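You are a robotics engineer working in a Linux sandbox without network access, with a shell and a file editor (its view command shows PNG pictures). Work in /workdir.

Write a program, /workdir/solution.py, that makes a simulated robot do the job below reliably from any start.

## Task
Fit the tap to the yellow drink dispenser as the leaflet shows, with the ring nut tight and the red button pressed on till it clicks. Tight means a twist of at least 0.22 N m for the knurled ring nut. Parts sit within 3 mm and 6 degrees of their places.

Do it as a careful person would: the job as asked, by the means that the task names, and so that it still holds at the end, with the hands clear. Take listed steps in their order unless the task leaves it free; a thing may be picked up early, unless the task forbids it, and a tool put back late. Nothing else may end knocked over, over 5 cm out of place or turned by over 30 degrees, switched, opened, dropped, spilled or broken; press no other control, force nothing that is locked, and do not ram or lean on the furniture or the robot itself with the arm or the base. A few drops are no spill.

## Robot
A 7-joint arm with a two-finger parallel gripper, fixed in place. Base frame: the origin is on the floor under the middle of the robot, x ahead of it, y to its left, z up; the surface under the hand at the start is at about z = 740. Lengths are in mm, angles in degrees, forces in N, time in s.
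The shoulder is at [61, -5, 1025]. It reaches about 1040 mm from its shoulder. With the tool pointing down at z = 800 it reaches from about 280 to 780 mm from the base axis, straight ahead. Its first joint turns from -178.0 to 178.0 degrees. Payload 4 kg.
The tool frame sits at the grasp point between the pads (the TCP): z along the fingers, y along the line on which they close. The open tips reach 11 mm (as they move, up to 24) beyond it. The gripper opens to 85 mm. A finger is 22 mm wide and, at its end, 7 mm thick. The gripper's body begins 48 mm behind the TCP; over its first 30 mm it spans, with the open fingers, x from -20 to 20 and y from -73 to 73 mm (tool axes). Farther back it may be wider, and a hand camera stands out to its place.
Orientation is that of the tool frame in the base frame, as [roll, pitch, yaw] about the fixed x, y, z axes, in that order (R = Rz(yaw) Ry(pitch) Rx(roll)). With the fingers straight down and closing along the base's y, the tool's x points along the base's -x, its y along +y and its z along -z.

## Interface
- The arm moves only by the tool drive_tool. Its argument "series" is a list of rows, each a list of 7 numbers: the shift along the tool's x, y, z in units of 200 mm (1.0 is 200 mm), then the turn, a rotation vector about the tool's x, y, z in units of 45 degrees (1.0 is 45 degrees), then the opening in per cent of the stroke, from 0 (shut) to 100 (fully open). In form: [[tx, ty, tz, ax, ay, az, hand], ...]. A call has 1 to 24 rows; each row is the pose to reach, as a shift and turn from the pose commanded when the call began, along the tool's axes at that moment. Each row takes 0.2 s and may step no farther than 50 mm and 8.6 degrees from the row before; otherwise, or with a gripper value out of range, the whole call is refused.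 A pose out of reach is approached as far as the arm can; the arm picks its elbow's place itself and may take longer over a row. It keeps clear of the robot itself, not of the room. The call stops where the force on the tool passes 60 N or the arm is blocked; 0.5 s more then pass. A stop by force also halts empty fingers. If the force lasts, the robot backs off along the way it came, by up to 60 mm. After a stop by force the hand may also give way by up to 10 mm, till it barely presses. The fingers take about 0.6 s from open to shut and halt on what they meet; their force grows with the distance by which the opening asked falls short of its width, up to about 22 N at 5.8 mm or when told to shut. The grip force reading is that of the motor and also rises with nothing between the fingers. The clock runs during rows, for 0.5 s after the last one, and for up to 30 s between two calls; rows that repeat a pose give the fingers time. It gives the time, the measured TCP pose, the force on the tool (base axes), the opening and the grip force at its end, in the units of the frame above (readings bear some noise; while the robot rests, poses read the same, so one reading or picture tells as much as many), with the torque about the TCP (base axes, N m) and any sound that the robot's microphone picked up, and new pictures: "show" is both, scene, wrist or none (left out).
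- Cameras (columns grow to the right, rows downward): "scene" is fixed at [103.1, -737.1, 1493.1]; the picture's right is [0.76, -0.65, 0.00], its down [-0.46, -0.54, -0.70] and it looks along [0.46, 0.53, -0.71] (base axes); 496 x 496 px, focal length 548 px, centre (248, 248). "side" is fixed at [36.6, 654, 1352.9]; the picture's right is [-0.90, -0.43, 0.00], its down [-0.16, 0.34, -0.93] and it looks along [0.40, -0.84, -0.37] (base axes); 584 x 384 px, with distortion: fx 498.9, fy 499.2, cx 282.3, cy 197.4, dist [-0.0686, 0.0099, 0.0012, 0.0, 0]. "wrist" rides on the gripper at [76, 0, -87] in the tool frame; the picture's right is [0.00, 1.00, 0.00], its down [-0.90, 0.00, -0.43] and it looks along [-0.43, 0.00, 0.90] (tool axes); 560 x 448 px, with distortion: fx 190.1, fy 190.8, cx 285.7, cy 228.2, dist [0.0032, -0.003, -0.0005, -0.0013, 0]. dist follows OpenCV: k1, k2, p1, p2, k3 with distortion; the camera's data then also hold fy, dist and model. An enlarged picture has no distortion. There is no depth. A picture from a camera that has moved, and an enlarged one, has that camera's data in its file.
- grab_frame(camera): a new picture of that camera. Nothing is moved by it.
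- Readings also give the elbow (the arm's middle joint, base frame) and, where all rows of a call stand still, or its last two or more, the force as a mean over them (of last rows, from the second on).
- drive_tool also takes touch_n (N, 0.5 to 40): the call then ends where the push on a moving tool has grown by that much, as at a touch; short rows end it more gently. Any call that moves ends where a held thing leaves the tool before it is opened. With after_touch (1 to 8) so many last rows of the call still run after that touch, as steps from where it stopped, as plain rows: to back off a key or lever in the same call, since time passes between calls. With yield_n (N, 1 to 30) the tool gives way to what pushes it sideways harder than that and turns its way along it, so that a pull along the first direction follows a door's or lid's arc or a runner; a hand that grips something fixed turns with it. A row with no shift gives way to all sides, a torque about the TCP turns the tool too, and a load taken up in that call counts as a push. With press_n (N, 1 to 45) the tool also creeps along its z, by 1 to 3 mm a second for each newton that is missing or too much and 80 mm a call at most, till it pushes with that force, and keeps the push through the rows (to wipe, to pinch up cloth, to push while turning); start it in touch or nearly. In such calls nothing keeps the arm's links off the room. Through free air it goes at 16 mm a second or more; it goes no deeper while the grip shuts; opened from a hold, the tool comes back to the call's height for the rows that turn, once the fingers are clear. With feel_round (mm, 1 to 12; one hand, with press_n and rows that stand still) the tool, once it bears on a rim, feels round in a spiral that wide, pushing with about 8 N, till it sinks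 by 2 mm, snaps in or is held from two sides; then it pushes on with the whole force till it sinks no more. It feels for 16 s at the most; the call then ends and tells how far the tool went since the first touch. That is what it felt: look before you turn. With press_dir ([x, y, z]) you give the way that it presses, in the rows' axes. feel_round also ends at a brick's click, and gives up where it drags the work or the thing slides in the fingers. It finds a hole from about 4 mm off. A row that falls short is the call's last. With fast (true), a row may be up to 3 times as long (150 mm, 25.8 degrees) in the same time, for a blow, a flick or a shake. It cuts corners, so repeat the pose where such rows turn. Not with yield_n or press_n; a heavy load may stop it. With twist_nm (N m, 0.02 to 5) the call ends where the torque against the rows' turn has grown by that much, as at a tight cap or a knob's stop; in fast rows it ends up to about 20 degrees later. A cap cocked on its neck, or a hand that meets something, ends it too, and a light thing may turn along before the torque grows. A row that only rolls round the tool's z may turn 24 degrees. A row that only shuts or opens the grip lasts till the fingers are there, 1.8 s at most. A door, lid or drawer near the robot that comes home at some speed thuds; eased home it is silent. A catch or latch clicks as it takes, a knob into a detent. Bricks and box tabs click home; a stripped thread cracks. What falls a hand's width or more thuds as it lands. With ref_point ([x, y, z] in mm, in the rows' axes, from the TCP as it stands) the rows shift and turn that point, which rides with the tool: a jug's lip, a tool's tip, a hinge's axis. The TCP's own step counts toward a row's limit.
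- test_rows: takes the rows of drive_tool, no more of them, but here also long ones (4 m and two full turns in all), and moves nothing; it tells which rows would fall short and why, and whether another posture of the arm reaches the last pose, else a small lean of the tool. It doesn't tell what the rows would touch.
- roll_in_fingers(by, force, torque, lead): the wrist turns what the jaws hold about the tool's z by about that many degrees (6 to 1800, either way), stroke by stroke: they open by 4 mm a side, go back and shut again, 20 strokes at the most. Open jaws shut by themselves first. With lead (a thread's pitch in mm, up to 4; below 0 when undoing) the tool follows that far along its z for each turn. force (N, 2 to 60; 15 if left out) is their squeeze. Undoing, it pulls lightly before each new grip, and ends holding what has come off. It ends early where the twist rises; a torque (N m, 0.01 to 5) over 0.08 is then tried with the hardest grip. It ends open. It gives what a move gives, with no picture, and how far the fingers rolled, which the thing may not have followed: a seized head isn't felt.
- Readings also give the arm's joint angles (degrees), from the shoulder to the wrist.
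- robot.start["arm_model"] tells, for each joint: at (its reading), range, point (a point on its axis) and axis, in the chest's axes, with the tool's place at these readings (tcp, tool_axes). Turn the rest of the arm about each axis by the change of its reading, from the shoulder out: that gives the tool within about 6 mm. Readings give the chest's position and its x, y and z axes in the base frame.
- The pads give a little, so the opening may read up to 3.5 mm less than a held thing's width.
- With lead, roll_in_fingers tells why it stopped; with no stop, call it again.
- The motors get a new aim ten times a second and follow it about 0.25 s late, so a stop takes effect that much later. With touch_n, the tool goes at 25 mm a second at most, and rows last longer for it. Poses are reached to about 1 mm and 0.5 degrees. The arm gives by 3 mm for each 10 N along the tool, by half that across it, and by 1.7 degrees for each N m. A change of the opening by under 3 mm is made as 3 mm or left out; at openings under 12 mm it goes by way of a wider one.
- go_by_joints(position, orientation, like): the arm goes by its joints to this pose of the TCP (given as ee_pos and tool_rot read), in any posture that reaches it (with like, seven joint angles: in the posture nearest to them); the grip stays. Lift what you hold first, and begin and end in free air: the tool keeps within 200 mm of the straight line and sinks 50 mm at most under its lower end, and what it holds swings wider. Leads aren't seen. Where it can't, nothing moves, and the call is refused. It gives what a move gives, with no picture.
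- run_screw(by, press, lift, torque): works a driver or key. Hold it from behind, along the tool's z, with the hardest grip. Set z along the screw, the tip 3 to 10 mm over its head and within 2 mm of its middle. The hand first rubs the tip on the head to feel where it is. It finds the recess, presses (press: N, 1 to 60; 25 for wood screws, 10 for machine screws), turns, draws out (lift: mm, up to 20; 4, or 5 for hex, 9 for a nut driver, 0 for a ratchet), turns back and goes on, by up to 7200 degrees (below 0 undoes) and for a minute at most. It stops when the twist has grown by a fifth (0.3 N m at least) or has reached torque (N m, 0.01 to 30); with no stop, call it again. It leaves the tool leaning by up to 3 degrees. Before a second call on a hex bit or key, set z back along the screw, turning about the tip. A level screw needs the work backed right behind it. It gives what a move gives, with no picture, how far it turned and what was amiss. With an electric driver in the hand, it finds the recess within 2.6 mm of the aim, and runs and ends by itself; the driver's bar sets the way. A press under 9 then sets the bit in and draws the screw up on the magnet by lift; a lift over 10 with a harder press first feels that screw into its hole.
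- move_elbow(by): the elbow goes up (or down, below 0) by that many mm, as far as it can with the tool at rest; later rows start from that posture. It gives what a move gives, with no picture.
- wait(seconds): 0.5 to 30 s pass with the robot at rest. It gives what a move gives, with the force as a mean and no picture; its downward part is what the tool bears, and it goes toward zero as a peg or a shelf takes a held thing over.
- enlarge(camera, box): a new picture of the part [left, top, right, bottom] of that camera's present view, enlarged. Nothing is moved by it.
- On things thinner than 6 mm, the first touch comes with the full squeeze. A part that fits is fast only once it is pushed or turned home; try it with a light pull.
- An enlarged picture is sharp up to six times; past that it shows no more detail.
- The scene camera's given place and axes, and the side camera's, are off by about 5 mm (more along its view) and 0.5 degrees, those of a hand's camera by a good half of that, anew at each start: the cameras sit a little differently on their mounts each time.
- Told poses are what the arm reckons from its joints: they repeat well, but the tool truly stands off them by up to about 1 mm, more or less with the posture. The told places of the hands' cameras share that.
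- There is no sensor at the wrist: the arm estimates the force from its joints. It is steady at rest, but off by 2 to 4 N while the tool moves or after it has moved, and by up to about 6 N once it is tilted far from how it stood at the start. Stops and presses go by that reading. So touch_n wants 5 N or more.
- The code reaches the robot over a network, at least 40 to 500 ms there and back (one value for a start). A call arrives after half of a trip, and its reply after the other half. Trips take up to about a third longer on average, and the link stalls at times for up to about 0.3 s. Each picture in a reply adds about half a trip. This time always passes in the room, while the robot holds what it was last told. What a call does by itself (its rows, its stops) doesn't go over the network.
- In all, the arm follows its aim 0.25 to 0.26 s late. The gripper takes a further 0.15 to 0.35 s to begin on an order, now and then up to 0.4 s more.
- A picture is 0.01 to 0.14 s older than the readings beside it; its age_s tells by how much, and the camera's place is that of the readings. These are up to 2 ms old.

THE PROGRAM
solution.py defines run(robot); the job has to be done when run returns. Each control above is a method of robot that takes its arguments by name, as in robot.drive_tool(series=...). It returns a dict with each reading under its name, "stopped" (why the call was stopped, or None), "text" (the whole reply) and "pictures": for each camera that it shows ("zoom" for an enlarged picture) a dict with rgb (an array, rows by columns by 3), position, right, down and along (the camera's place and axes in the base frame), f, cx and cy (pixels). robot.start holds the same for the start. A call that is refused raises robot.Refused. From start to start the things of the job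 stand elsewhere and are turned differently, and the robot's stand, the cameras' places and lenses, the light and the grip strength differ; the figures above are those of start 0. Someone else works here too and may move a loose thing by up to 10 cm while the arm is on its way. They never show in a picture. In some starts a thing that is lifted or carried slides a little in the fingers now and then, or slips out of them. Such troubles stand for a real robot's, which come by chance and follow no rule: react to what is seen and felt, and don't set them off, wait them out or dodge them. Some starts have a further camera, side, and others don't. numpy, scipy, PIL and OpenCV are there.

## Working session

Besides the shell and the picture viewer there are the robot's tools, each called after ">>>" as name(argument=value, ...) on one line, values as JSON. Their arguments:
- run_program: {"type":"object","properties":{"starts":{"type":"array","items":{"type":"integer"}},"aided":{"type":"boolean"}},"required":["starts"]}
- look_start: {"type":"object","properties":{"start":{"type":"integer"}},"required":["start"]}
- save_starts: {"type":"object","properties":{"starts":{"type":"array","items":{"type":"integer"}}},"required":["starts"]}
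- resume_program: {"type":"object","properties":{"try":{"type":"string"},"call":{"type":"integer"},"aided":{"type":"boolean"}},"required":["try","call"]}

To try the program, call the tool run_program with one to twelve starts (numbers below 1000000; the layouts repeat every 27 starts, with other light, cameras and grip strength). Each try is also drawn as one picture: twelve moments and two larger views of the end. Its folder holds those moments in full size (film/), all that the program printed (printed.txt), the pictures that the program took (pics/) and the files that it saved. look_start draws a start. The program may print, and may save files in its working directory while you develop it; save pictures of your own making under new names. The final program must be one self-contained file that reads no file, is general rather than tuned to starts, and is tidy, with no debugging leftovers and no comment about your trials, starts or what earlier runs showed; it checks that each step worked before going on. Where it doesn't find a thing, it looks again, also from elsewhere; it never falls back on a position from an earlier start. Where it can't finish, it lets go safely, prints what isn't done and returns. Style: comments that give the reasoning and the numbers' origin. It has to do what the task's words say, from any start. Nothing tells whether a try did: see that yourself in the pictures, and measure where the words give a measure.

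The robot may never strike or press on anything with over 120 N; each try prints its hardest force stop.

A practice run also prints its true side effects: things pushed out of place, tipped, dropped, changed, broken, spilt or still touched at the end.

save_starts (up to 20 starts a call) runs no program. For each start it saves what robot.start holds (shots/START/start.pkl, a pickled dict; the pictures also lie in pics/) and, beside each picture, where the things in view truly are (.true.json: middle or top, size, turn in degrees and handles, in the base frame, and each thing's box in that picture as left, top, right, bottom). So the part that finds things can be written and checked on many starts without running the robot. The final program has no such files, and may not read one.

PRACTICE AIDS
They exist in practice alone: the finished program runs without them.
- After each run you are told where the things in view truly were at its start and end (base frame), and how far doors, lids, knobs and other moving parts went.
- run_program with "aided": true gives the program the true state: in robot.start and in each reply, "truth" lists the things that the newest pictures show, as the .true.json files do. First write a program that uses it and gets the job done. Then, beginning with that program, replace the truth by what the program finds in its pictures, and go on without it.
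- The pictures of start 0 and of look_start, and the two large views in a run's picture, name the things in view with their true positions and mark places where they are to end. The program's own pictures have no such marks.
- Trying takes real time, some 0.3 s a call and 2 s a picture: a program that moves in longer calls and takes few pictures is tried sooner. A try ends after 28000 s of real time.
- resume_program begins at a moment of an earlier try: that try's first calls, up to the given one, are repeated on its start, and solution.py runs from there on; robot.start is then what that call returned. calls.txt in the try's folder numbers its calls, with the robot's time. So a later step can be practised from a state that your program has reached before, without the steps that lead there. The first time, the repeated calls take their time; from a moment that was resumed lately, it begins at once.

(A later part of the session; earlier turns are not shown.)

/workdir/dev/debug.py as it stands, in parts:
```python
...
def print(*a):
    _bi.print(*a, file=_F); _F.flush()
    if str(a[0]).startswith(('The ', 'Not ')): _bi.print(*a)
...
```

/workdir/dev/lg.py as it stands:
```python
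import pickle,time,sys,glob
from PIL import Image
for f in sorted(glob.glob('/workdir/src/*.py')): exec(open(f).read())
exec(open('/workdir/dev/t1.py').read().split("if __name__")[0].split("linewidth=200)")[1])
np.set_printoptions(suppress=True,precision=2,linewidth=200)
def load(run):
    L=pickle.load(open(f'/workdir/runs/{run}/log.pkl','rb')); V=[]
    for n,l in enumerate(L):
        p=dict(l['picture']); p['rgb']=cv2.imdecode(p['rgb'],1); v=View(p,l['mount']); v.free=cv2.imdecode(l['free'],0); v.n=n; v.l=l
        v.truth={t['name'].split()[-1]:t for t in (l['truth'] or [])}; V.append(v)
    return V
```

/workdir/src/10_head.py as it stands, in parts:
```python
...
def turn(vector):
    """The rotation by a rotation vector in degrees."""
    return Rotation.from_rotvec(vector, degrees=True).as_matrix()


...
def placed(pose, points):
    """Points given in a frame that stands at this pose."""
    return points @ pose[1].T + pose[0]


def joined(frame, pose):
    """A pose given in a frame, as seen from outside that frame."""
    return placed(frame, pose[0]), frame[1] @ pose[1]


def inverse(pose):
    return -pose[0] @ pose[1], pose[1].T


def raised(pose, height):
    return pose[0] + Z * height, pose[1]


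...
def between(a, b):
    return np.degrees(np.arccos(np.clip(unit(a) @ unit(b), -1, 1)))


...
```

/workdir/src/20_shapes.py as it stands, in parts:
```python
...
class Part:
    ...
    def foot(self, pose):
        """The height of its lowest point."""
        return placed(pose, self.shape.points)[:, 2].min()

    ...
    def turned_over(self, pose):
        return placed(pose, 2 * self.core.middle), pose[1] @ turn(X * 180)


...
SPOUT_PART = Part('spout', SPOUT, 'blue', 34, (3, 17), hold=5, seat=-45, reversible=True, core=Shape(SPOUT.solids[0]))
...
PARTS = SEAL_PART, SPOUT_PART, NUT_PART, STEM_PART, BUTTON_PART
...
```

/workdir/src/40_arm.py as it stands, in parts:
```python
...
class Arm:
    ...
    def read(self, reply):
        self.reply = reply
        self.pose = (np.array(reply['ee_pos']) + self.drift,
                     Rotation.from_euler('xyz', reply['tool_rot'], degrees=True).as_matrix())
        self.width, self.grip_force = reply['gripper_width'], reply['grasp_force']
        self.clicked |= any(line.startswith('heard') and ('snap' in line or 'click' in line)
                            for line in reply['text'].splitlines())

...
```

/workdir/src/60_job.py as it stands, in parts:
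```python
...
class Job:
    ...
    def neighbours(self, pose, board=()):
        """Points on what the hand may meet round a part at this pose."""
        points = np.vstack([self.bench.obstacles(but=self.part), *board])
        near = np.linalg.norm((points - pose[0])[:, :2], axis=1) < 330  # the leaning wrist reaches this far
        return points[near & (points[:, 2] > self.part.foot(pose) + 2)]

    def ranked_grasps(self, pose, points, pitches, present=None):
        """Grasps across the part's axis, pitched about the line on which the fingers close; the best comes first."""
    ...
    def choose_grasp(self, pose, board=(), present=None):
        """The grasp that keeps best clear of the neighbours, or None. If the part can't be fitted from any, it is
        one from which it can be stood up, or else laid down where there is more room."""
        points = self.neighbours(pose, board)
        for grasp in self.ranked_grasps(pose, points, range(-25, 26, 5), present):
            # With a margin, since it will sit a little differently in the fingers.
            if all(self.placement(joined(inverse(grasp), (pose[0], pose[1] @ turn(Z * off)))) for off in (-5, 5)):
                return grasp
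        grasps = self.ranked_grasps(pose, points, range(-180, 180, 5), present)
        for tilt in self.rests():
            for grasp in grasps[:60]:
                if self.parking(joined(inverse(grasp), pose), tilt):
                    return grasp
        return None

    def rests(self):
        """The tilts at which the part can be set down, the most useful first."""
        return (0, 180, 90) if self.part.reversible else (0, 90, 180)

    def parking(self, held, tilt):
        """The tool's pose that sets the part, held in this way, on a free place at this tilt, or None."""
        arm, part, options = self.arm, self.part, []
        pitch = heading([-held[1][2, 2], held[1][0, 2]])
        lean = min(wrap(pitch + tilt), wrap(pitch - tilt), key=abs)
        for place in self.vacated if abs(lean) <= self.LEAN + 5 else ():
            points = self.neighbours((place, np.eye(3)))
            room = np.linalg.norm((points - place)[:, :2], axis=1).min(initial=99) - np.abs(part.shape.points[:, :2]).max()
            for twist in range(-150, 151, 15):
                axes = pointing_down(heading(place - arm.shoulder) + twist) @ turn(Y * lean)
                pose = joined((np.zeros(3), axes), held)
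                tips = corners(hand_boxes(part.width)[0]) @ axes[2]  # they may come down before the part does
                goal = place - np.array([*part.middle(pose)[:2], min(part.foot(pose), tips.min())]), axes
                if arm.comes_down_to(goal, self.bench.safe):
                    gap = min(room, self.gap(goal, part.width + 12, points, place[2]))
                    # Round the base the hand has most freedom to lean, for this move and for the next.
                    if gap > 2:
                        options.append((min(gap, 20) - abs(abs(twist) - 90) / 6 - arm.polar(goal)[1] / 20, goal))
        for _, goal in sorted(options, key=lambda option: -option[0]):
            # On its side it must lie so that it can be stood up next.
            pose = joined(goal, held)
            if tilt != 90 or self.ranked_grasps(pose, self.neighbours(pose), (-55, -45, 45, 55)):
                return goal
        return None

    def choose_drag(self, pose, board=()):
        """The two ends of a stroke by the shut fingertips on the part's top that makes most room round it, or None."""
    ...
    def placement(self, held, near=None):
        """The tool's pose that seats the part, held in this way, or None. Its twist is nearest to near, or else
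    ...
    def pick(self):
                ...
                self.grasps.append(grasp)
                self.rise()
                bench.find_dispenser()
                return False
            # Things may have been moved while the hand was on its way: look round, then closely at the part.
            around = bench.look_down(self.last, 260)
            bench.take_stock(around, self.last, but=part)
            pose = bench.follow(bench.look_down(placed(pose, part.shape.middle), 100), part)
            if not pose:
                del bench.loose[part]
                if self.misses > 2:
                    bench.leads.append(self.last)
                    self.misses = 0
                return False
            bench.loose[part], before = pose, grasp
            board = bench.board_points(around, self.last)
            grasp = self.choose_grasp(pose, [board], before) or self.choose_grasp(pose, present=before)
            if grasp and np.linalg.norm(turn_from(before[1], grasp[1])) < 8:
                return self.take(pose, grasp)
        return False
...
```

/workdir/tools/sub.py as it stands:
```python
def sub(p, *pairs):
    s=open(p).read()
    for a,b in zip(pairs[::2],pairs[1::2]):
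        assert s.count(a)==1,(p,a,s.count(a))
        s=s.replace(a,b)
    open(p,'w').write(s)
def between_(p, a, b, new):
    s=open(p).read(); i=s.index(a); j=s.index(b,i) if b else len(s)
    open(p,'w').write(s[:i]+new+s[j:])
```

```bash
cd /workdir && python - <<'EOF'
exec(open('tools/sub.py').read())
sub('src/60_job.py', '''        for _, goal in sorted(options, key=lambda option: -option[0]):
            # On its side it must lie so that it can be stood up next.
            pose = joined(goal, held)
            if tilt != 90 or self.ranked_grasps(pose, self.neighbours(pose), (-55, -45, 45, 55)):
                return goal
        return None
''', '''        for _, goal in sorted(options, key=lambda option: -option[0]):
            pose = joined(goal, held)
            # On its side it must lie so that it can be stood up next, with some lean to spare.
            if tilt != 90 or any(self.parking(joined(inverse(grasp), pose), 0)
                                 for grasp in self.ranked_grasps(pose, self.neighbours(pose), (-45, 45))[:5]):
                return goal
        return None
''', "for grasp in grasps[:60]:", "for grasp in grasps:")
sub('src/60_job.py', '''            if not pose:
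                del bench.loose[part]
                if self.misses > 2:''', '''            if not pose:
                del bench.loose[part]
                self.grasps.append(grasp)
                if self.misses > 2:''')
EOF
cat > dev/t22.py <<'EOF'
exec(open('dev/lg.py').read())
import json
from multiprocessing import Pool
def case(seed):
    rng=np.random.default_rng(seed); st=rng.integers(0,14)
    class R: start=pickle.load(open(f'shots/{st}/start.pkl','rb'))
    T={}
    for f in glob.glob(f'shots/{st}/pics/*.true.json'):
        d=json.load(open(f)); d=d if isinstance(d,list) else d.get('things',d.get('truth'))
        T.update({t['name'].split()[-1]:t for t in d})
    j=Job(R); b=j.bench; I=np.eye(3); d=T['dispenser']; ax=turn(Z*d['yaw']); b.top=940; b.stub=(np.array([*d['centre'][:2],940.])+85*ax[:,0],ax)
    k=rng.integers(0,5); part=j.part=PARTS[k]; b.fitted={p:p.seat for p in PARTS[:k]}
    for i,p in enumerate(PARTS):
        t=T.get(p.name.split()[-1])
        if not t: continue
        axes=turn(Z*t['yaw']); pl=np.array([*t['centre'][:2],t['foot_top_z'][0]])-(14*axes[:,0] if p is SPOUT_PART else 0)
        if i>k: b.loose[p]=(pl,axes)
        else: j.vacated.append(pl)
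    if not j.vacated: return None
    a=j.vacated[-1]; 
    for _ in range(50):
        at=a+(b.stub[0]-a)*rng.uniform(0,1)+rng.normal(0,40,3); tilt=rng.choice([90,90,180] if not part.reversible else [90,0])
        axes=turn(Z*rng.uniform(0,360))@turn(Y*tilt)@turn(Z*(rng.choice([90,-90,180]) if part is SPOUT_PART else 0))
        loc=placed(inverse(b.stub),at); deck=-165<loc[0]<45 and abs(loc[1])<55
        pose=(at*[1,1,0],axes); pose=raised(pose,(884 if deck else 740)-part.foot(pose))
        P=j.neighbours(pose); from scipy.spatial import cKDTree
        if cKDTree(P).query(placed(pose,part.shape.points))[0].min()>3 and (deck or not(-230<loc[0]<60 and abs(loc[1])<80)): break
    story='%d L%d %s %s %s:'%(seed,st,part.name,tilt,loc[:2].round()); t=time.time()
    for n in range(8):
        g=j.choose_grasp(pose)
        if not g:
            e=j.choose_drag(pose)
            if not e: story+=' STUCK'; break
            pose=(pose[0]+e[1][0]-e[0][0],pose[1]); story+=' drag'; continue
        j.grasps.append(g); held=joined(inverse(g),pose)
        if j.placement(held): story+=' ok'; break
        goal=next(filter(None,(j.parking(held,t) for t in j.rests())),None)
        if not goal: story+=' NOPARK'; break
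        pose=joined(goal,held); story+=' %d'%round(between(pose[1][:,2],Z))
        if part.reversible and pose[1][2,2]<-0.5: pose=part.turned_over(pose)
    else: story+=' LOOP'
    return story+' (%.0f s)'%(time.time()-t)
if __name__=='__main__':
    with Pool(2) as P:
        for s in P.imap(case,range(int(sys.argv[1]),int(sys.argv[2]))): print(s,flush=True)
EOF
ls shots | tr '\n' ' '; head -c 300 shots/0/pics/*scene.true.json; OMP_NUM_THREADS=1 timeout 550 python dev/t22.py 0 100
```

```text
0 1 10 11 12 13 2 3 4 5 6 7 8 9 {"time_s": 0.0, "things": [{"name": "drink dispenser", "centre": [531.0, -186.0, 840.0], "size": [274.0, 144.0, 200.0], "yaw": -47.0, "tilt": 0, "foot_top_z": [740.0, 940.0], "box": [152, 181, 315, 294]}, {"name": "tap seal", "centre": [434.0, -384.0, 752.0], "size": [36.0, 36.0, 8.0], "yaw": 113.0,0 L11 valve stem 90 [184.  -6.]: 0 ok (4 s)
```

```bash
cd /workdir; ps aux | grep -E "python|t22" | grep -v grep; wc -l src/*.py; cat src/10_head.py src/20_shapes.py
```

```text
   77 src/10_head.py
  162 src/20_shapes.py
  147 src/30_view.py
  198 src/40_arm.py
  363 src/50_bench.py
  555 src/60_job.py
 1502 total
"""Fit the tap to the drink dispenser, in the leaflet's order: seal, spout, ring nut, stem, button.

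Every part is a turned shape of known size, so it is found and measured by matching its outline to the edges
in enlarged pictures of the hand camera: on the table, again in the fingers, and once more on the dispenser.
Lengths are in mm, angles in degrees, and a pose is a pair (place, 3x3 axes).
"""
from dataclasses import dataclass
from itertools import islice, product

import cv2
import numpy as np
from scipy.ndimage import map_coordinates, maximum_filter
from scipy.optimize import least_squares, minimize
from scipy.spatial.transform import Rotation

X, Y, Z = np.eye(3)


class Trouble(Exception):
    """A step cannot be finished."""


def unit(v):
    return v / np.linalg.norm(v, axis=-1, keepdims=True)


def turn(vector):
    """The rotation by a rotation vector in degrees."""
    return Rotation.from_rotvec(vector, degrees=True).as_matrix()


def turn_from(a, b):
    """The rotation vector that takes the axes a to the axes b."""
    return Rotation.from_matrix(b @ a.T).as_rotvec(degrees=True)


def placed(pose, points):
    """Points given in a frame that stands at this pose."""
    return points @ pose[1].T + pose[0]


def joined(frame, pose):
    """A pose given in a frame, as seen from outside that frame."""
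    return placed(frame, pose[0]), frame[1] @ pose[1]


def inverse(pose):
    return -pose[0] @ pose[1], pose[1].T


def raised(pose, height):
    return pose[0] + Z * height, pose[1]


def wrap(angle):
    return (angle + 180) % 360 - 180


def heading(v):
    return np.degrees(np.arctan2(v[1], v[0]))


def level(angle):
    """The level unit vector with this heading."""
    return turn(Z * angle) @ X


def between(a, b):
    return np.degrees(np.arccos(np.clip(unit(a) @ unit(b), -1, 1)))


def swing(a, b):
    """The shortest rotation vector that takes direction a to direction b."""
    axis = np.cross(a, b)
    return axis / (np.linalg.norm(axis) + 1e-12) * between(a, b)


# ---------------------------------------------------------------------------------------------------- shapes

class Lathe:
    """A turned solid, from the corners (radius, height) of its section, set at a pose in a shape's frame."""
    CELL = 0.1

    def __init__(self, corners, place=(0, 0, 0), axes=np.eye(3), blunt=(), side_on=None):
        self.corners = np.array(corners, float)
        self.place, self.axes = np.array(place, float), axes
        self.blunt, self.side_on = blunt, side_on or blunt  # corners that show no edge, seen end on and side on
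        self.low = np.array([0, self.corners[:, 1].min() - 1])
        cells = np.round((self.corners - self.low) / self.CELL).astype(np.int32)
        section = np.zeros(cells.max(0)[::-1] + 10, np.uint8)
        cv2.fillPoly(section, [cells], 1)
        # Shrunk a little, so that a point on the surface is not hidden by that same surface.
        self.section = cv2.erode(section, np.ones((5, 5), np.uint8)) > 0

    def moved(self, height):
        return Lathe(self.corners, self.place + Z * height, self.axes, self.blunt, self.side_on)

    def holds(self, points):
        q = (points - self.place) @ self.axes
        rows, columns = self.section.shape
        r = np.minimum(np.hypot(q[..., 0], q[..., 1]) / self.CELL + 0.5, columns - 1).astype(int)
        h = np.clip((q[..., 2] - self.low[1]) / self.CELL + 0.5, 0, rows - 1).astype(int)
        return self.section[h, r]

    @staticmethod
    def circle(r, h, gap):
        a = np.linspace(0, 2 * np.pi, max(12, int(2 * np.pi * r / gap)), endpoint=False)
        return np.c_[r * np.cos(a), r * np.sin(a), h + 0 * a], np.c_[-np.sin(a), np.cos(a), 0 * a]

    def sides(self):
        return zip(self.corners, np.roll(self.corners, -1, axis=0))

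    def edges(self, eye, gap):
        """Points on the rims and on the walls' contours as seen from eye, with the direction of their line."""
        eye = (eye - self.place) @ self.axes
        blunt = self.side_on if 55 < between(eye, Z) < 125 else self.blunt
        lines = [self.circle(r, h, gap) for k, (r, h) in enumerate(self.corners) if r > 0 and k not in blunt]
        for (r0, h0), (r1, h1) in self.sides():
            if r0 == r1 and h1 > h0 + 2 and np.hypot(*eye[:2]) > r0 > 0:
                h = np.arange(h0 + gap / 2, h1, gap)
                for side in (-1, 1):
                    a = np.arctan2(eye[1], eye[0]) + side * np.arccos(r0 / np.hypot(*eye[:2]))
                    lines.append((np.c_[r0 * np.cos(a) + 0 * h, r0 * np.sin(a) + 0 * h, h], np.tile(Z, (len(h), 1))))
        points, directions = (np.vstack(part) for part in zip(*lines))
        return points @ self.axes.T + self.place, directions @ self.axes.T

    def skin(self, gap):
        """Points spread over the surface, with their outward normals."""
        rings = []
        for a, b in self.sides():
            count, (dr, dh) = int(np.linalg.norm(b - a) / gap + 0.5), unit(b - a)
            for k in range(count if a[0] + b[0] > 0 else 0):
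                points, tangents = self.circle(*(a + (b - a) * (k + 0.5) / count), gap)
                rings.append((points, np.cross(tangents, Z) * dh - Z * dr))
        points, normals = (np.vstack(part) for part in zip(*rings))
        return points @ self.axes.T + self.place, normals @ self.axes.T


class Shape:
    """One or more turned solids. Its z is the axis, with z = 0 at its underside."""
    RAY = np.geomspace(0.3, 90, 70)  # distances at which a line of sight is tried

    def __init__(self, *solids, hidden_by=()):
        self.solids, self.hidden_by = solids, tuple(hidden_by)
        self.points, self.normals = (np.vstack(part) for part in zip(*(s.skin(2.0) for s in solids)))
        self.middle = (self.points.min(0) + self.points.max(0)) / 2

    def visible(self, points, eye):
        rays = points[:, None] + unit(eye - points)[:, None] * self.RAY[:, None]
        return ~np.any([s.holds(rays).any(1) for s in self.solids + self.hidden_by], axis=0)

    def outline(self, pose, view, gap):
        """The edge points that this view sees, with their directions, in the shape's own frame."""
        eye = np.linalg.solve(pose[1], view.eye - pose[0])
        points, directions = (np.vstack(part) for part in zip(*(s.edges(eye, gap) for s in self.solids)))
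        keep = self.visible(points, eye) & view.sees(placed(pose, points))
        return points[keep], directions[keep]

    def colour(self, pose, view):
        """The median colour of the surfaces that face the camera."""
        eye = np.linalg.solve(pose[1], view.eye - pose[0])
        points = self.points[self.normals @ unit(eye) > 0.6]
        points = placed(pose, points[self.visible(points, eye)])
        points = points[view.sees(points)]
        return np.median(view.sample(view.rgb, points), axis=0) + 1 if len(points) else np.ones(3)


def ring(inner, outer, height, bevel=0.8):
    """A ring with bevelled edges. Of the lower bevels only the ends of the walls can be seen."""
    return Lathe([(inner + bevel, 0), (outer - bevel, 0), (outer, bevel), (outer, height - bevel),
                  (outer - bevel, height), (inner + bevel, height), (inner, height - bevel), (inner, bevel)])


# All sizes were measured on the parts, in enlarged pictures from several sides.
SEAL = Shape(ring(10.6, 18, 8))
SPOUT = Shape(ring(10.6, 17, 20),
              Lathe([(4.5, 16), (6.5, 16), (6.5, 44.3), (5.8, 45), (4.5, 45)], (0, 0, 10), turn(Y * 90), blunt=(0, 1)))
# The nut's 12 knurls reach out to 18 mm; between them no round edge shows.
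NUT = Shape(Lathe([(11.4, 0), (16.5, 0), (17.3, 1), (17.3, 13), (16.5, 14), (11.4, 14), (10.55, 13.1), (10.55, 0.9)],
                  blunt=(2, 3)))
# The stem's spring, from 7 to 24 mm, has no straight contour; a slight taper leaves that out.
STEM = Shape(Lathe([(0, 0), (3.4, 0), (4.8, 2), (4.8, 7), (4.7, 24.3), (4.3, 24.3), (4.3, 30), (7.5, 30), (7.5, 38.9),
                    (6.6, 40), (0, 40)], blunt=(3, 4, 6), side_on=(2, 4, 6, 8)))
BUTTON = Shape(Lathe([(9.5, 0), (13.5, 0), (13.5, 17), (13.2, 17.3), (13.2, 21.3), (8, 22.7), (0, 23), (0, 18),
                      (9.5, 18)], blunt=(3, 5, 8)))
HOLDER = Shape(ring(5.5, 12.5, 16, bevel=0.7))  # the wooden socket on the parts board
# The dispenser's threaded stub, with z = 0 at its top. The dispenser's own top is 56 below.
STUB = Shape(Lathe([(5.55, -56), (22.5, -56), (21.1, -53), (10.2, -53), (10.2, -17.6), (8.55, -16.4), (8.55, -0.8),
                    (7.9, 0), (6.75, 0), (5.55, -1.2)], blunt=(0,)))
# The dispenser, from the top of its stub, with x toward the ribs that take the spout's nozzle.
DECK, FLOOR = -56, -200  # its upper face, and the table
BAND = (-145, -32)  # the yellow band's ends
RIBS = np.array([[(23, 8, DECK), (35, 14, -32)], [(23, -14, DECK), (35, -8, -32)]])
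DISPENSER = np.array([[(-172, -62, FLOOR), (50, 62, DECK)],  # the body is two boxes, for its rounded edges
                      [(-172, -72, FLOOR + 10), (52, 72, DECK - 10)],
                      [(-224, -58, FLOOR), (-172, 58, DECK - 22)], *RIBS])  # cap and handle
BOARD = 8  # the parts board's thickness


@dataclass(eq=False)
class Part:
    name: str
    shape: Shape
    tints: str
    width: float  # across the grip
    band: tuple = (0, 0)  # the heights, over its underside, between which the pads can bear on it
    hold: float = 0  # how far the fingertips must stay over its underside for it to be fitted
    seat: float = 0  # its underside's height from the stub's top when it is home
    entry: float = 0  # the same when it first meets the stub, or the stem's head
    squeeze: float = 0  # the opening that is asked to hold it
    reversible: bool = False  # whether it fits either way up
    likeness: float = 0.52  # the least score that counts as seeing it; chance gives 0.3 to 0.4
    falls: tuple = (20, 40, 90)  # the tilts near which it may come to rest after a fall
    core: Shape = None  # its round body, if that isn't all of it

    def __post_init__(self):
        self.core = self.core or self.shape

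    def foot(self, pose):
        """The height of its lowest point."""
        return placed(pose, self.shape.points)[:, 2].min()

    def middle(self, pose):
        return placed(pose, self.core.middle)

    def turned_over(self, pose):
        return placed(pose, 2 * self.core.middle), pose[1] @ turn(X * 180)


# The seal is held lightly: a full grip flattens it to 25 mm, and then it won't pass the thread.
SEAL_PART = Part('seal', SEAL, 'black', 36, (1.8, 6.2), hold=1.2, seat=-53, squeeze=31.5, reversible=True)
SPOUT_PART = Part('spout', SPOUT, 'blue', 34, (3, 17), hold=5, seat=-45, reversible=True, core=Shape(SPOUT.solids[0]))
NUT_PART = Part('ring nut', NUT, 'plain', 36, (2, 12), hold=3.5, seat=-25)
STEM_PART = Part('valve stem', STEM, 'plain or black', 15, (31, 38), hold=32.5, seat=-30, likeness=0.42, falls=(85, 180))
BUTTON_PART = Part('button', BUTTON, 'red', 27, (2, 16), hold=8.5, seat=-8, entry=10, falls=(90, 180))
PARTS = SEAL_PART, SPOUT_PART, NUT_PART, STEM_PART, BUTTON_PART
HOLDER_PART = Part('holder', HOLDER, 'wood', 26)
```

```bash
cd /workdir; cat src/30_view.py src/40_arm.py
```

```text
# ---------------------------------------------------------------------------------------------------- pictures

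class View:
    """A picture with its camera. mount is the camera's error: a shift and a turn along its own axes."""

    def __init__(self, picture, mount=np.zeros(6), blockers=()):
        self.rgb = picture['rgb'].astype(np.float32)
        self.size = np.array(self.rgb.shape[1::-1])
        self.focal = np.array([picture['f'], picture.get('fy', picture['f'])])
        self.centre = np.array([picture['cx'], picture['cy']])
        axes = np.array([picture['right'], picture['down'], picture['along']]).T
        self.told = np.array(picture['position']), Rotation.from_matrix(axes).as_matrix()
        self.remount(mount)
        self.fields = {}
        self.free = np.ones(self.rgb.shape[:2], np.uint8)
        for corners in blockers:  # convex bodies in front of everything else: the fingers
            cv2.fillConvexPoly(self.free, cv2.convexHull(self.project(corners).astype(np.int32)), 0)

    def remount(self, mount):
        place, axes = self.told
        self.eye, self.axes = place + axes @ mount[:3], axes @ turn(mount[3:])

    def project(self, points):
        v = (points - self.eye) @ self.axes
        return self.centre + self.focal * v[..., :2] / np.maximum(v[..., 2:], 1)

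    def at_height(self, pixels, z):
        """Where the rays through these pixels come down to the height z."""
        pixels = np.asarray(pixels, float)
        rays = np.concatenate([(pixels - self.centre) / self.focal, np.ones_like(pixels[..., :1])], -1) @ self.axes.T
        return self.eye + rays * (z - self.eye[2]) / np.minimum(rays[..., 2:], -0.05)

    def scale(self, point):
        """Pixels for each mm at this point."""
        return self.focal[0] / max((point - self.eye) @ self.axes[:, 2], 20)

    def sees(self, points):
        pixels = self.project(points)
        inside = np.all((pixels > 2) & (pixels < self.size - 3), axis=-1)
        u, v = np.clip(pixels, 0, self.size - 1).astype(int).T
        return inside & (self.free[v, u] > 0)

    def sample(self, image, points):
        u, v = np.clip(self.project(points) + 0.5, 0, self.size - 1).astype(int).T
        return image[v, u]

    def field(self, blur, sharp=False):
        """Each pixel's edge as a vector at twice the gradient's angle, so that either polarity counts alike
        and clutter averages to nothing. Its length saturates at 1, or, if sharp, peaks on the very edge."""
        key = round(blur, 1), sharp
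        if key not in self.fields:
            # The logarithm makes an edge count by its contrast, in shade as in light.
            image = cv2.GaussianBlur(np.log(self.rgb + 20), (0, 0), key[0])
            gx, gy = (cv2.Scharr(image, -1, *d) * (key[0] + 0.7) / 32 for d in ((1, 0), (0, 1)))
            xx, yy, xy = (gx * gx).mean(2), (gy * gy).mean(2), (gx * gy).mean(2)
            power = xx + yy
            floor = 3 * np.median(power) + 0.012 ** 2  # well above this camera's grain
            divisor = (power + floor) ** (0.75 if sharp else 1)
            self.fields[key] = np.dstack([(xx - yy) / divisor, 2 * xy / divisor]).astype(np.float32)
        return self.fields[key]

    def normals(self, points, directions):
        """The pixels of edge points, and the field that an edge through each of them would have."""
        pixels = self.project(points)
        tx, ty = (self.project(points + 0.1 * directions) - pixels).T
        return pixels, np.c_[ty * ty - tx * tx, -2 * tx * ty] / (tx * tx + ty * ty + 1e-9)[:, None]

    def agreement(self, outline, pose, blur, sharp=False):
        """How well an outline at this pose lies on edges: 1 at best, 0 by chance."""
        if len(outline[0]) < 10:
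            return 0.0
        pixels, wanted = self.normals(placed(pose, outline[0]), outline[1] @ pose[1].T)
        field = self.field(blur, sharp)
        return sum(map_coordinates(field[..., k], pixels.T[::-1], order=1) @ wanted[:, k] for k in (0, 1)) / len(pixels)


def sweep(view, shape, axes, z, near=None, within=np.inf, count=1, blur=0.3):
    """The best (score, pose) of a shape with these axes and its origin at the height z, anywhere in the view."""
    width, height = view.size
    # Within a tile the changing line of sight shifts the shape's top and foot by 1 mm at most.
    tile = int(np.clip(4 * view.focal[0] / np.ptp(shape.points @ axes[2]), 60, 140))
    scores = np.full((height, width), -1, np.float32)
    lift = axes @ shape.middle
    places = view.at_height(np.dstack(np.meshgrid(np.arange(width), np.arange(height))), z + lift[2]) - lift
    allowed = np.linalg.norm(places[..., :2] - (0 if near is None else near[:2]), axis=-1) <= within
    field = view.field(max(0.7, blur * view.scale(places[height // 2, width // 2])))
    field = np.pad(field * view.free[..., None], ((height, height), (height, height), (0, 0)))
    for top in range(0, height, tile):
        for left in range(0, width, tile):
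            rows, columns = np.nonzero(allowed[top:top + tile, left:left + tile])
            if not len(rows):
                continue
            low = np.array([left + columns.min(), top + rows.min()])
            high = np.array([left + columns.max(), top + rows.max()]) + 1
            middle = (low + high) // 2
            place = places[middle[1], middle[0]]
            eye = np.linalg.solve(axes, view.eye - place)
            points, directions = (np.vstack(p) for p in zip(*(s.edges(eye, 1.5) for s in shape.solids)))
            keep = shape.visible(points, eye)
            at, wanted = view.normals(points[keep] @ axes.T + place, directions[keep] @ axes.T)
            at = np.round(at - middle).astype(int)
            reach = np.abs(at).max(initial=0)
            if view.scale(place) < 0.5 or not 0 < reach <= height:
                continue
            kernel = np.zeros((2 * reach + 1, 2 * reach + 1, 2), np.float32)
            np.add.at(kernel, (at[:, 1] + reach, at[:, 0] + reach), wanted / len(at))
            (u0, v0), (u1, v1) = low + height - reach, high + height + reach
            scores[low[1]:high[1], low[0]:high[0]] = cv2.matchTemplate(field[v0:v1, u0:u1], kernel, cv2.TM_CCORR)
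    scores[~allowed] = -1
    peaks = np.argwhere((scores == maximum_filter(scores, 15)) & (scores > 0))
    peaks = sorted(peaks, key=lambda p: -scores[p[0], p[1]])[:count]
    return [(float(scores[v, u]), (places[v, u], axes)) for v, u in peaks]


def best_of(found):
    """The best of several (score, pose)."""
    return max(found, key=lambda f: f[0], default=(0, None))


def fit(views, shape, pose, shifts, turns=(), blurs=(0.6, 0.3, 0.13)):
    """Move a pose till the shape's outline lies on the edges, from coarse to fine; gives (score, pose).

    shifts and turns are the ways in which it may move (vectors in mm, rotation vectors in degrees), each as
    long as it takes to move the outline by about 1 mm. blurs are in mm."""
    ways = np.array([np.r_[s, 0, 0, 0] for s in shifts] + [np.r_[0, 0, 0, t] for t in turns])

    def moved(amounts):
        change = amounts @ ways
        axes = turn(change[3:]) @ pose[1] if len(turns) else pose[1]
        return pose[0] + (pose[1] - axes) @ shape.middle + change[:3], axes

    for blur in blurs:
        seen = [(v, shape.outline(pose, v, 1.0), max(0.7, blur * v.scale(pose[0]))) for v in views]
        simplex = np.vstack([np.zeros(len(ways)), np.eye(len(ways)) * blur])
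        best = minimize(lambda a: -sum(v.agreement(outline, moved(a), b, True) for v, outline, b in seen), simplex[0],
                        method='Nelder-Mead', options=dict(initial_simplex=simplex, xatol=0.01, fatol=1, maxfev=400))
        pose = moved(best.x)
    return float(np.mean([v.agreement(outline, pose, b) for v, outline, b in seen])), pose


def free_shifts(view, point):
    """Shifts across the line of sight and along it; the latter shows only in the size, so it is longer."""
    ray = unit(point - view.eye)
    across = unit(np.cross(ray, view.axes[:, 1]))
    return across, np.cross(ray, across), 6 * ray


# ---------------------------------------------------------------------------------------------------- the arm

def tip(opening):
    """How far the fingertips reach beyond the TCP. They swing on an arc; measured by touching the table."""
    return np.interp(opening, (15, 27, 36, 50, 65, 85), (23.9, 23.5, 22.7, 20.3, 17.7, 11))


def hand_boxes(opening):
    """The hand as boxes [low corner, high corner] in the tool frame: pads, links and palm, then wrist and camera."""
    y, z = opening / 2, tip(opening)
    finger = np.array([[(-11, y, z - 38), (11, y + 7.5, z)], [(-15, y, -50), (15, y + 32, z - 36)]])
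    body = [[(-20, -73, -90), (20, 73, -48)], [(-46, -46, -320), (46, 46, -68)], [(40, -28, -125), (104, 28, -66)]]
    return np.concatenate([finger, np.sort(finger * [1, -1, 1], axis=1), body])


def corners(box):
    return np.array([(x, y, z) for x in box[:, 0] for y in box[:, 1] for z in box[:, 2]])


def box_skin(box):
    """Points about 8 mm apart on a box's faces."""
    points = np.stack(np.meshgrid(*(np.linspace(a, b, int((b - a) / 8) + 2) for a, b in box.T)), -1).reshape(-1, 3)
    return points[np.any((points == box[0]) | (points == box[1]), axis=1)]


def box_gap(pose, boxes, points):
    """How far boxes that stand at this pose stay from these points; below 0 if they would meet them."""
    local = (points - pose[0]) @ pose[1]
    gaps = np.array([np.maximum(low - local, local - high) for low, high in boxes])
    return (np.linalg.norm(np.maximum(gaps, 0), axis=2) + np.minimum(gaps.max(2), 0)).min(initial=100)


def pointing_down(yaw):
    """The tool's axes with the fingers straight down and the camera on the side of this heading."""
    return turn(Z * yaw) @ np.diag([1.0, -1, -1])


class Arm:
    """The arm with its hand and hand camera."""
    CAMERA = np.array([76.0, 0, -87])  # the camera's told place in the tool frame
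    UPPER, FORE, WRIST = 420.8, 314.5, 309.5  # from shoulder to elbow, to wrist, to TCP, by the arm's model
    REACH = 724  # the wrist gets 735 from the shoulder; the rest keeps the elbow bent
    BEND = 112  # the wrist bends by 117 at most
    TWIST = 158  # the last joint ends at 175, and close to that the tool drifts off its line

    def __init__(self, robot):
        self.robot, start = robot, robot.start
        self.shoulder = np.array(start['chest position']) + np.array(start['arm_model']['point'][0]) * [1, 1, 0]
        self.drift = np.zeros(3)  # the camera's told place is steadier than the TCP's, so it corrects that
        self.mount = np.zeros(6)
        self.opening, self.clicked = 85, False
        self.read(start)
        self.aim = self.pose
        self.lens = View(start['pictures']['wrist'])
        self.camera_axes = self.pose[1].T @ self.lens.axes

    def read(self, reply):
        self.reply = reply
        self.pose = (np.array(reply['ee_pos']) + self.drift,
                     Rotation.from_euler('xyz', reply['tool_rot'], degrees=True).as_matrix())
        self.width, self.grip_force = reply['gripper_width'], reply['grasp_force']
        self.clicked |= any(line.startswith('heard') and ('snap' in line or 'click' in line)
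                            for line in reply['text'].splitlines())

    def polar(self, pose):
        """A pose as the arm meets it: azimuth, radius, height, the last joint's twist, and two angles of lean."""
        away = pose[0] - self.shoulder
        axes = turn(-Z * heading(away)) @ pose[1]
        lean = swing(-Z, axes[:, 2])
        return np.array([heading(away), np.hypot(*away[:2]), pose[0][2], heading(turn(-lean) @ axes[:, 0]), *lean[:2]])

    def posture(self, pose):
        """For this pose, with the elbow up: the wrist's place from the shoulder, and the forearm's direction."""
        wrist = pose[0] - self.WRIST * pose[1][:, 2] - self.shoulder
        distance = np.linalg.norm(wrist)
        dip = np.arccos(np.clip((distance ** 2 + self.FORE ** 2 - self.UPPER ** 2) / (2 * distance * self.FORE), -1, 1))
        return wrist, turn(unit(np.cross(Z, wrist)) * np.degrees(dip)) @ wrist

    def reaches(self, pose):
        wrist, forearm = self.posture(pose)
        return np.linalg.norm(wrist) <= self.REACH and between(forearm, pose[1][:, 2]) <= self.BEND

    def suits(self, pose):
        """Whether the arm can take this pose with its elbow up and every joint short of its end."""
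        (x, _, z), (wrist, forearm) = pose[1].T, self.posture(pose)
        hinge = unit(np.cross(forearm, z))
        last = heading([x @ np.cross(z, hinge), x @ hinge])
        # The elbow is folded fully at 243, and the wrist has to bend downward, or the forearm would flip over.
        return (np.linalg.norm(wrist) > 270 and self.reaches(pose) and hinge @ unit(np.cross(Z, wrist)) > 0.1
                and max(abs(last), abs(self.polar(pose)[3])) <= self.TWIST)

    def comes_down_to(self, pose, height):
        """Whether the arm can come straight down to this pose from this height."""
        over = self.from_polar(*self.polar(raised(pose, height - pose[0][2])))
        return self.suits(pose) and self.reaches(raised(pose, 20)) and self.suits(over)

    def from_polar(self, azimuth, radius, z, twist, sideways=0, inward=0):
        """The pose with these figures. If it is out of reach the fingers lean outward, which draws the wrist in."""
        place = self.shoulder * [1, 1, 0] + radius * level(azimuth) + Z * z
        for extra in np.arange(0, 40, 0.5):
            pose = place, turn(Z * azimuth) @ turn([sideways, inward - extra, 0]) @ pointing_down(twist)
            if self.reaches(pose):
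                break
        return pose

    def leg(self, start, goal, step):
        """Poses from start to goal, round the base and never through the last joint's end."""
        a, b = self.polar(start), self.polar(goal)
        count = 1
        while count < 300:
            path = [start] + [self.from_polar(*(a + (b - a) * k / count)) for k in range(1, count + 1)]
            # A row may turn by 8.6 degrees at most.
            excess = max(max(np.linalg.norm(q[0] - p[0]) / step, np.linalg.norm(turn_from(p[1], q[1])) / 8.3)
                         for p, q in zip(path, path[1:]))
            if excess <= 1:
                return path[1:]
            count = int(np.ceil(count * excess))
        raise Trouble('a place is out of reach')

    def move(self, *goals, step=45, **options):
        """Go through these poses. False if something stopped the tool on the way."""
        path = [self.aim]
        for goal in goals:
            path += self.leg(path[-1], goal, step)
        path = path[1:] + path[-1:]  # a last row at rest lets the arm catch up
        for first in range(0, len(path), 20):  # 20 rows stay under half a turn
            poses = path[first:first + 20]
            place, axes = self.aim
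            rows = [[*(p - place) @ axes / 200, *turn_from(axes, a) @ axes / 45, self.opening / 0.85] for p, a in poses]
            self.read(self.robot.drive_tool(series=np.array(rows).tolist(), **options))
            if self.reply['stopped'] or 'out of reach' in self.reply['text']:
                self.aim = self.pose
                return False
            self.aim = poses[-1]
        return True

    def shift(self, vector, **options):
        return self.move((self.aim[0] + vector, self.aim[1]), **options)

    def settle(self, goal):
        """The joints stick by about half a millimetre, so go on until the readings agree."""
        for _ in range(4):
            if not self.move(goal):
                break
            # What the robot aims at isn't told, so part of each miss is put down to that.
            miss, tilt = self.pose[0] - goal[0], turn_from(goal[1], self.pose[1])
            self.aim = goal[0] + 0.5 * miss, turn(0.5 * tilt) @ goal[1]
            if np.linalg.norm(miss[:2]) < 0.4 and abs(miss[2]) < 0.8:
                break

    def feel(self, goal, force=6, step=3):
        """Go gently toward a pose. True if the tool met something on the way."""
        return not self.move(goal, step=step, touch_n=force)

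    def travel(self, goal, height):
        """Up to this height, across, and down to the goal. False if something stopped the tool."""
        ends = [(np.array([*p[:2], max(p[2], height)]), axes) for p, axes in (self.aim, goal)]
        return self.move(*ends, goal)

    def grip(self, opening):
        self.opening = opening
        self.read(self.robot.drive_tool(series=[[0, 0, 0, 0, 0, 0, opening / 0.85]] * 2))

    def unfold(self, goal):
        """Go to a pose with the elbow up and the forearm untwisted, so that the last joint reads the twist."""
        self.shift(Z * max(0, goal[0][2] - self.aim[0][2]))
        azimuth, _, _, twist = self.polar(goal)[:4]
        try:
            self.read(self.robot.go_by_joints(
                position=goal[0].tolist(), like=[azimuth, 15, 0, 80, 0, 85, twist],
                orientation=Rotation.from_matrix(goal[1]).as_euler('xyz', degrees=True).tolist()))
            self.aim = self.pose
        except self.robot.Refused:
            self.move(goal)

    def look(self, point, span, blockers=()):
        """An enlarged view round a point, span mm wide there. Things behind the blockers are left out."""
        place, axes = self.pose
        lens = self.lens
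        lens.eye, lens.axes = place + axes @ self.CAMERA, axes @ self.camera_axes
        half = np.clip(span * lens.scale(point) / lens.size[0], 1 / 6, 1) * lens.size / 2
        middle = np.clip(lens.project(point), half, lens.size - half)
        box = np.round(np.r_[middle - half, middle + half]).astype(int).tolist()
        picture = self.robot.enlarge(camera='wrist', box=box)['pictures']['zoom']
        change = picture['position'] - lens.eye
        self.drift = self.drift + change
        self.pose, self.aim = (place + change, axes), (self.aim[0] + change, self.aim[1])
        fingers = [placed(self.pose, corners(box)) for box in hand_boxes(self.width)[:5]]
        return View(picture, self.mount, fingers + list(blockers))

    def above(self, point, z, twist=0, back=40):
        """A pose at the height z for a look at this point, which lies back mm ahead of the TCP, on the camera's side."""
        axes = pointing_down(heading(point - self.shoulder) + twist)
        azimuth, radius, _, twist = self.polar((point - back * axes[:, 0], axes))[:4]
        # Nearer than 300 the arm meets itself; farther than 640 the hand would come over the leaflet.
        return self.from_polar(azimuth, np.clip(radius, 300, 640), z, twist)
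```

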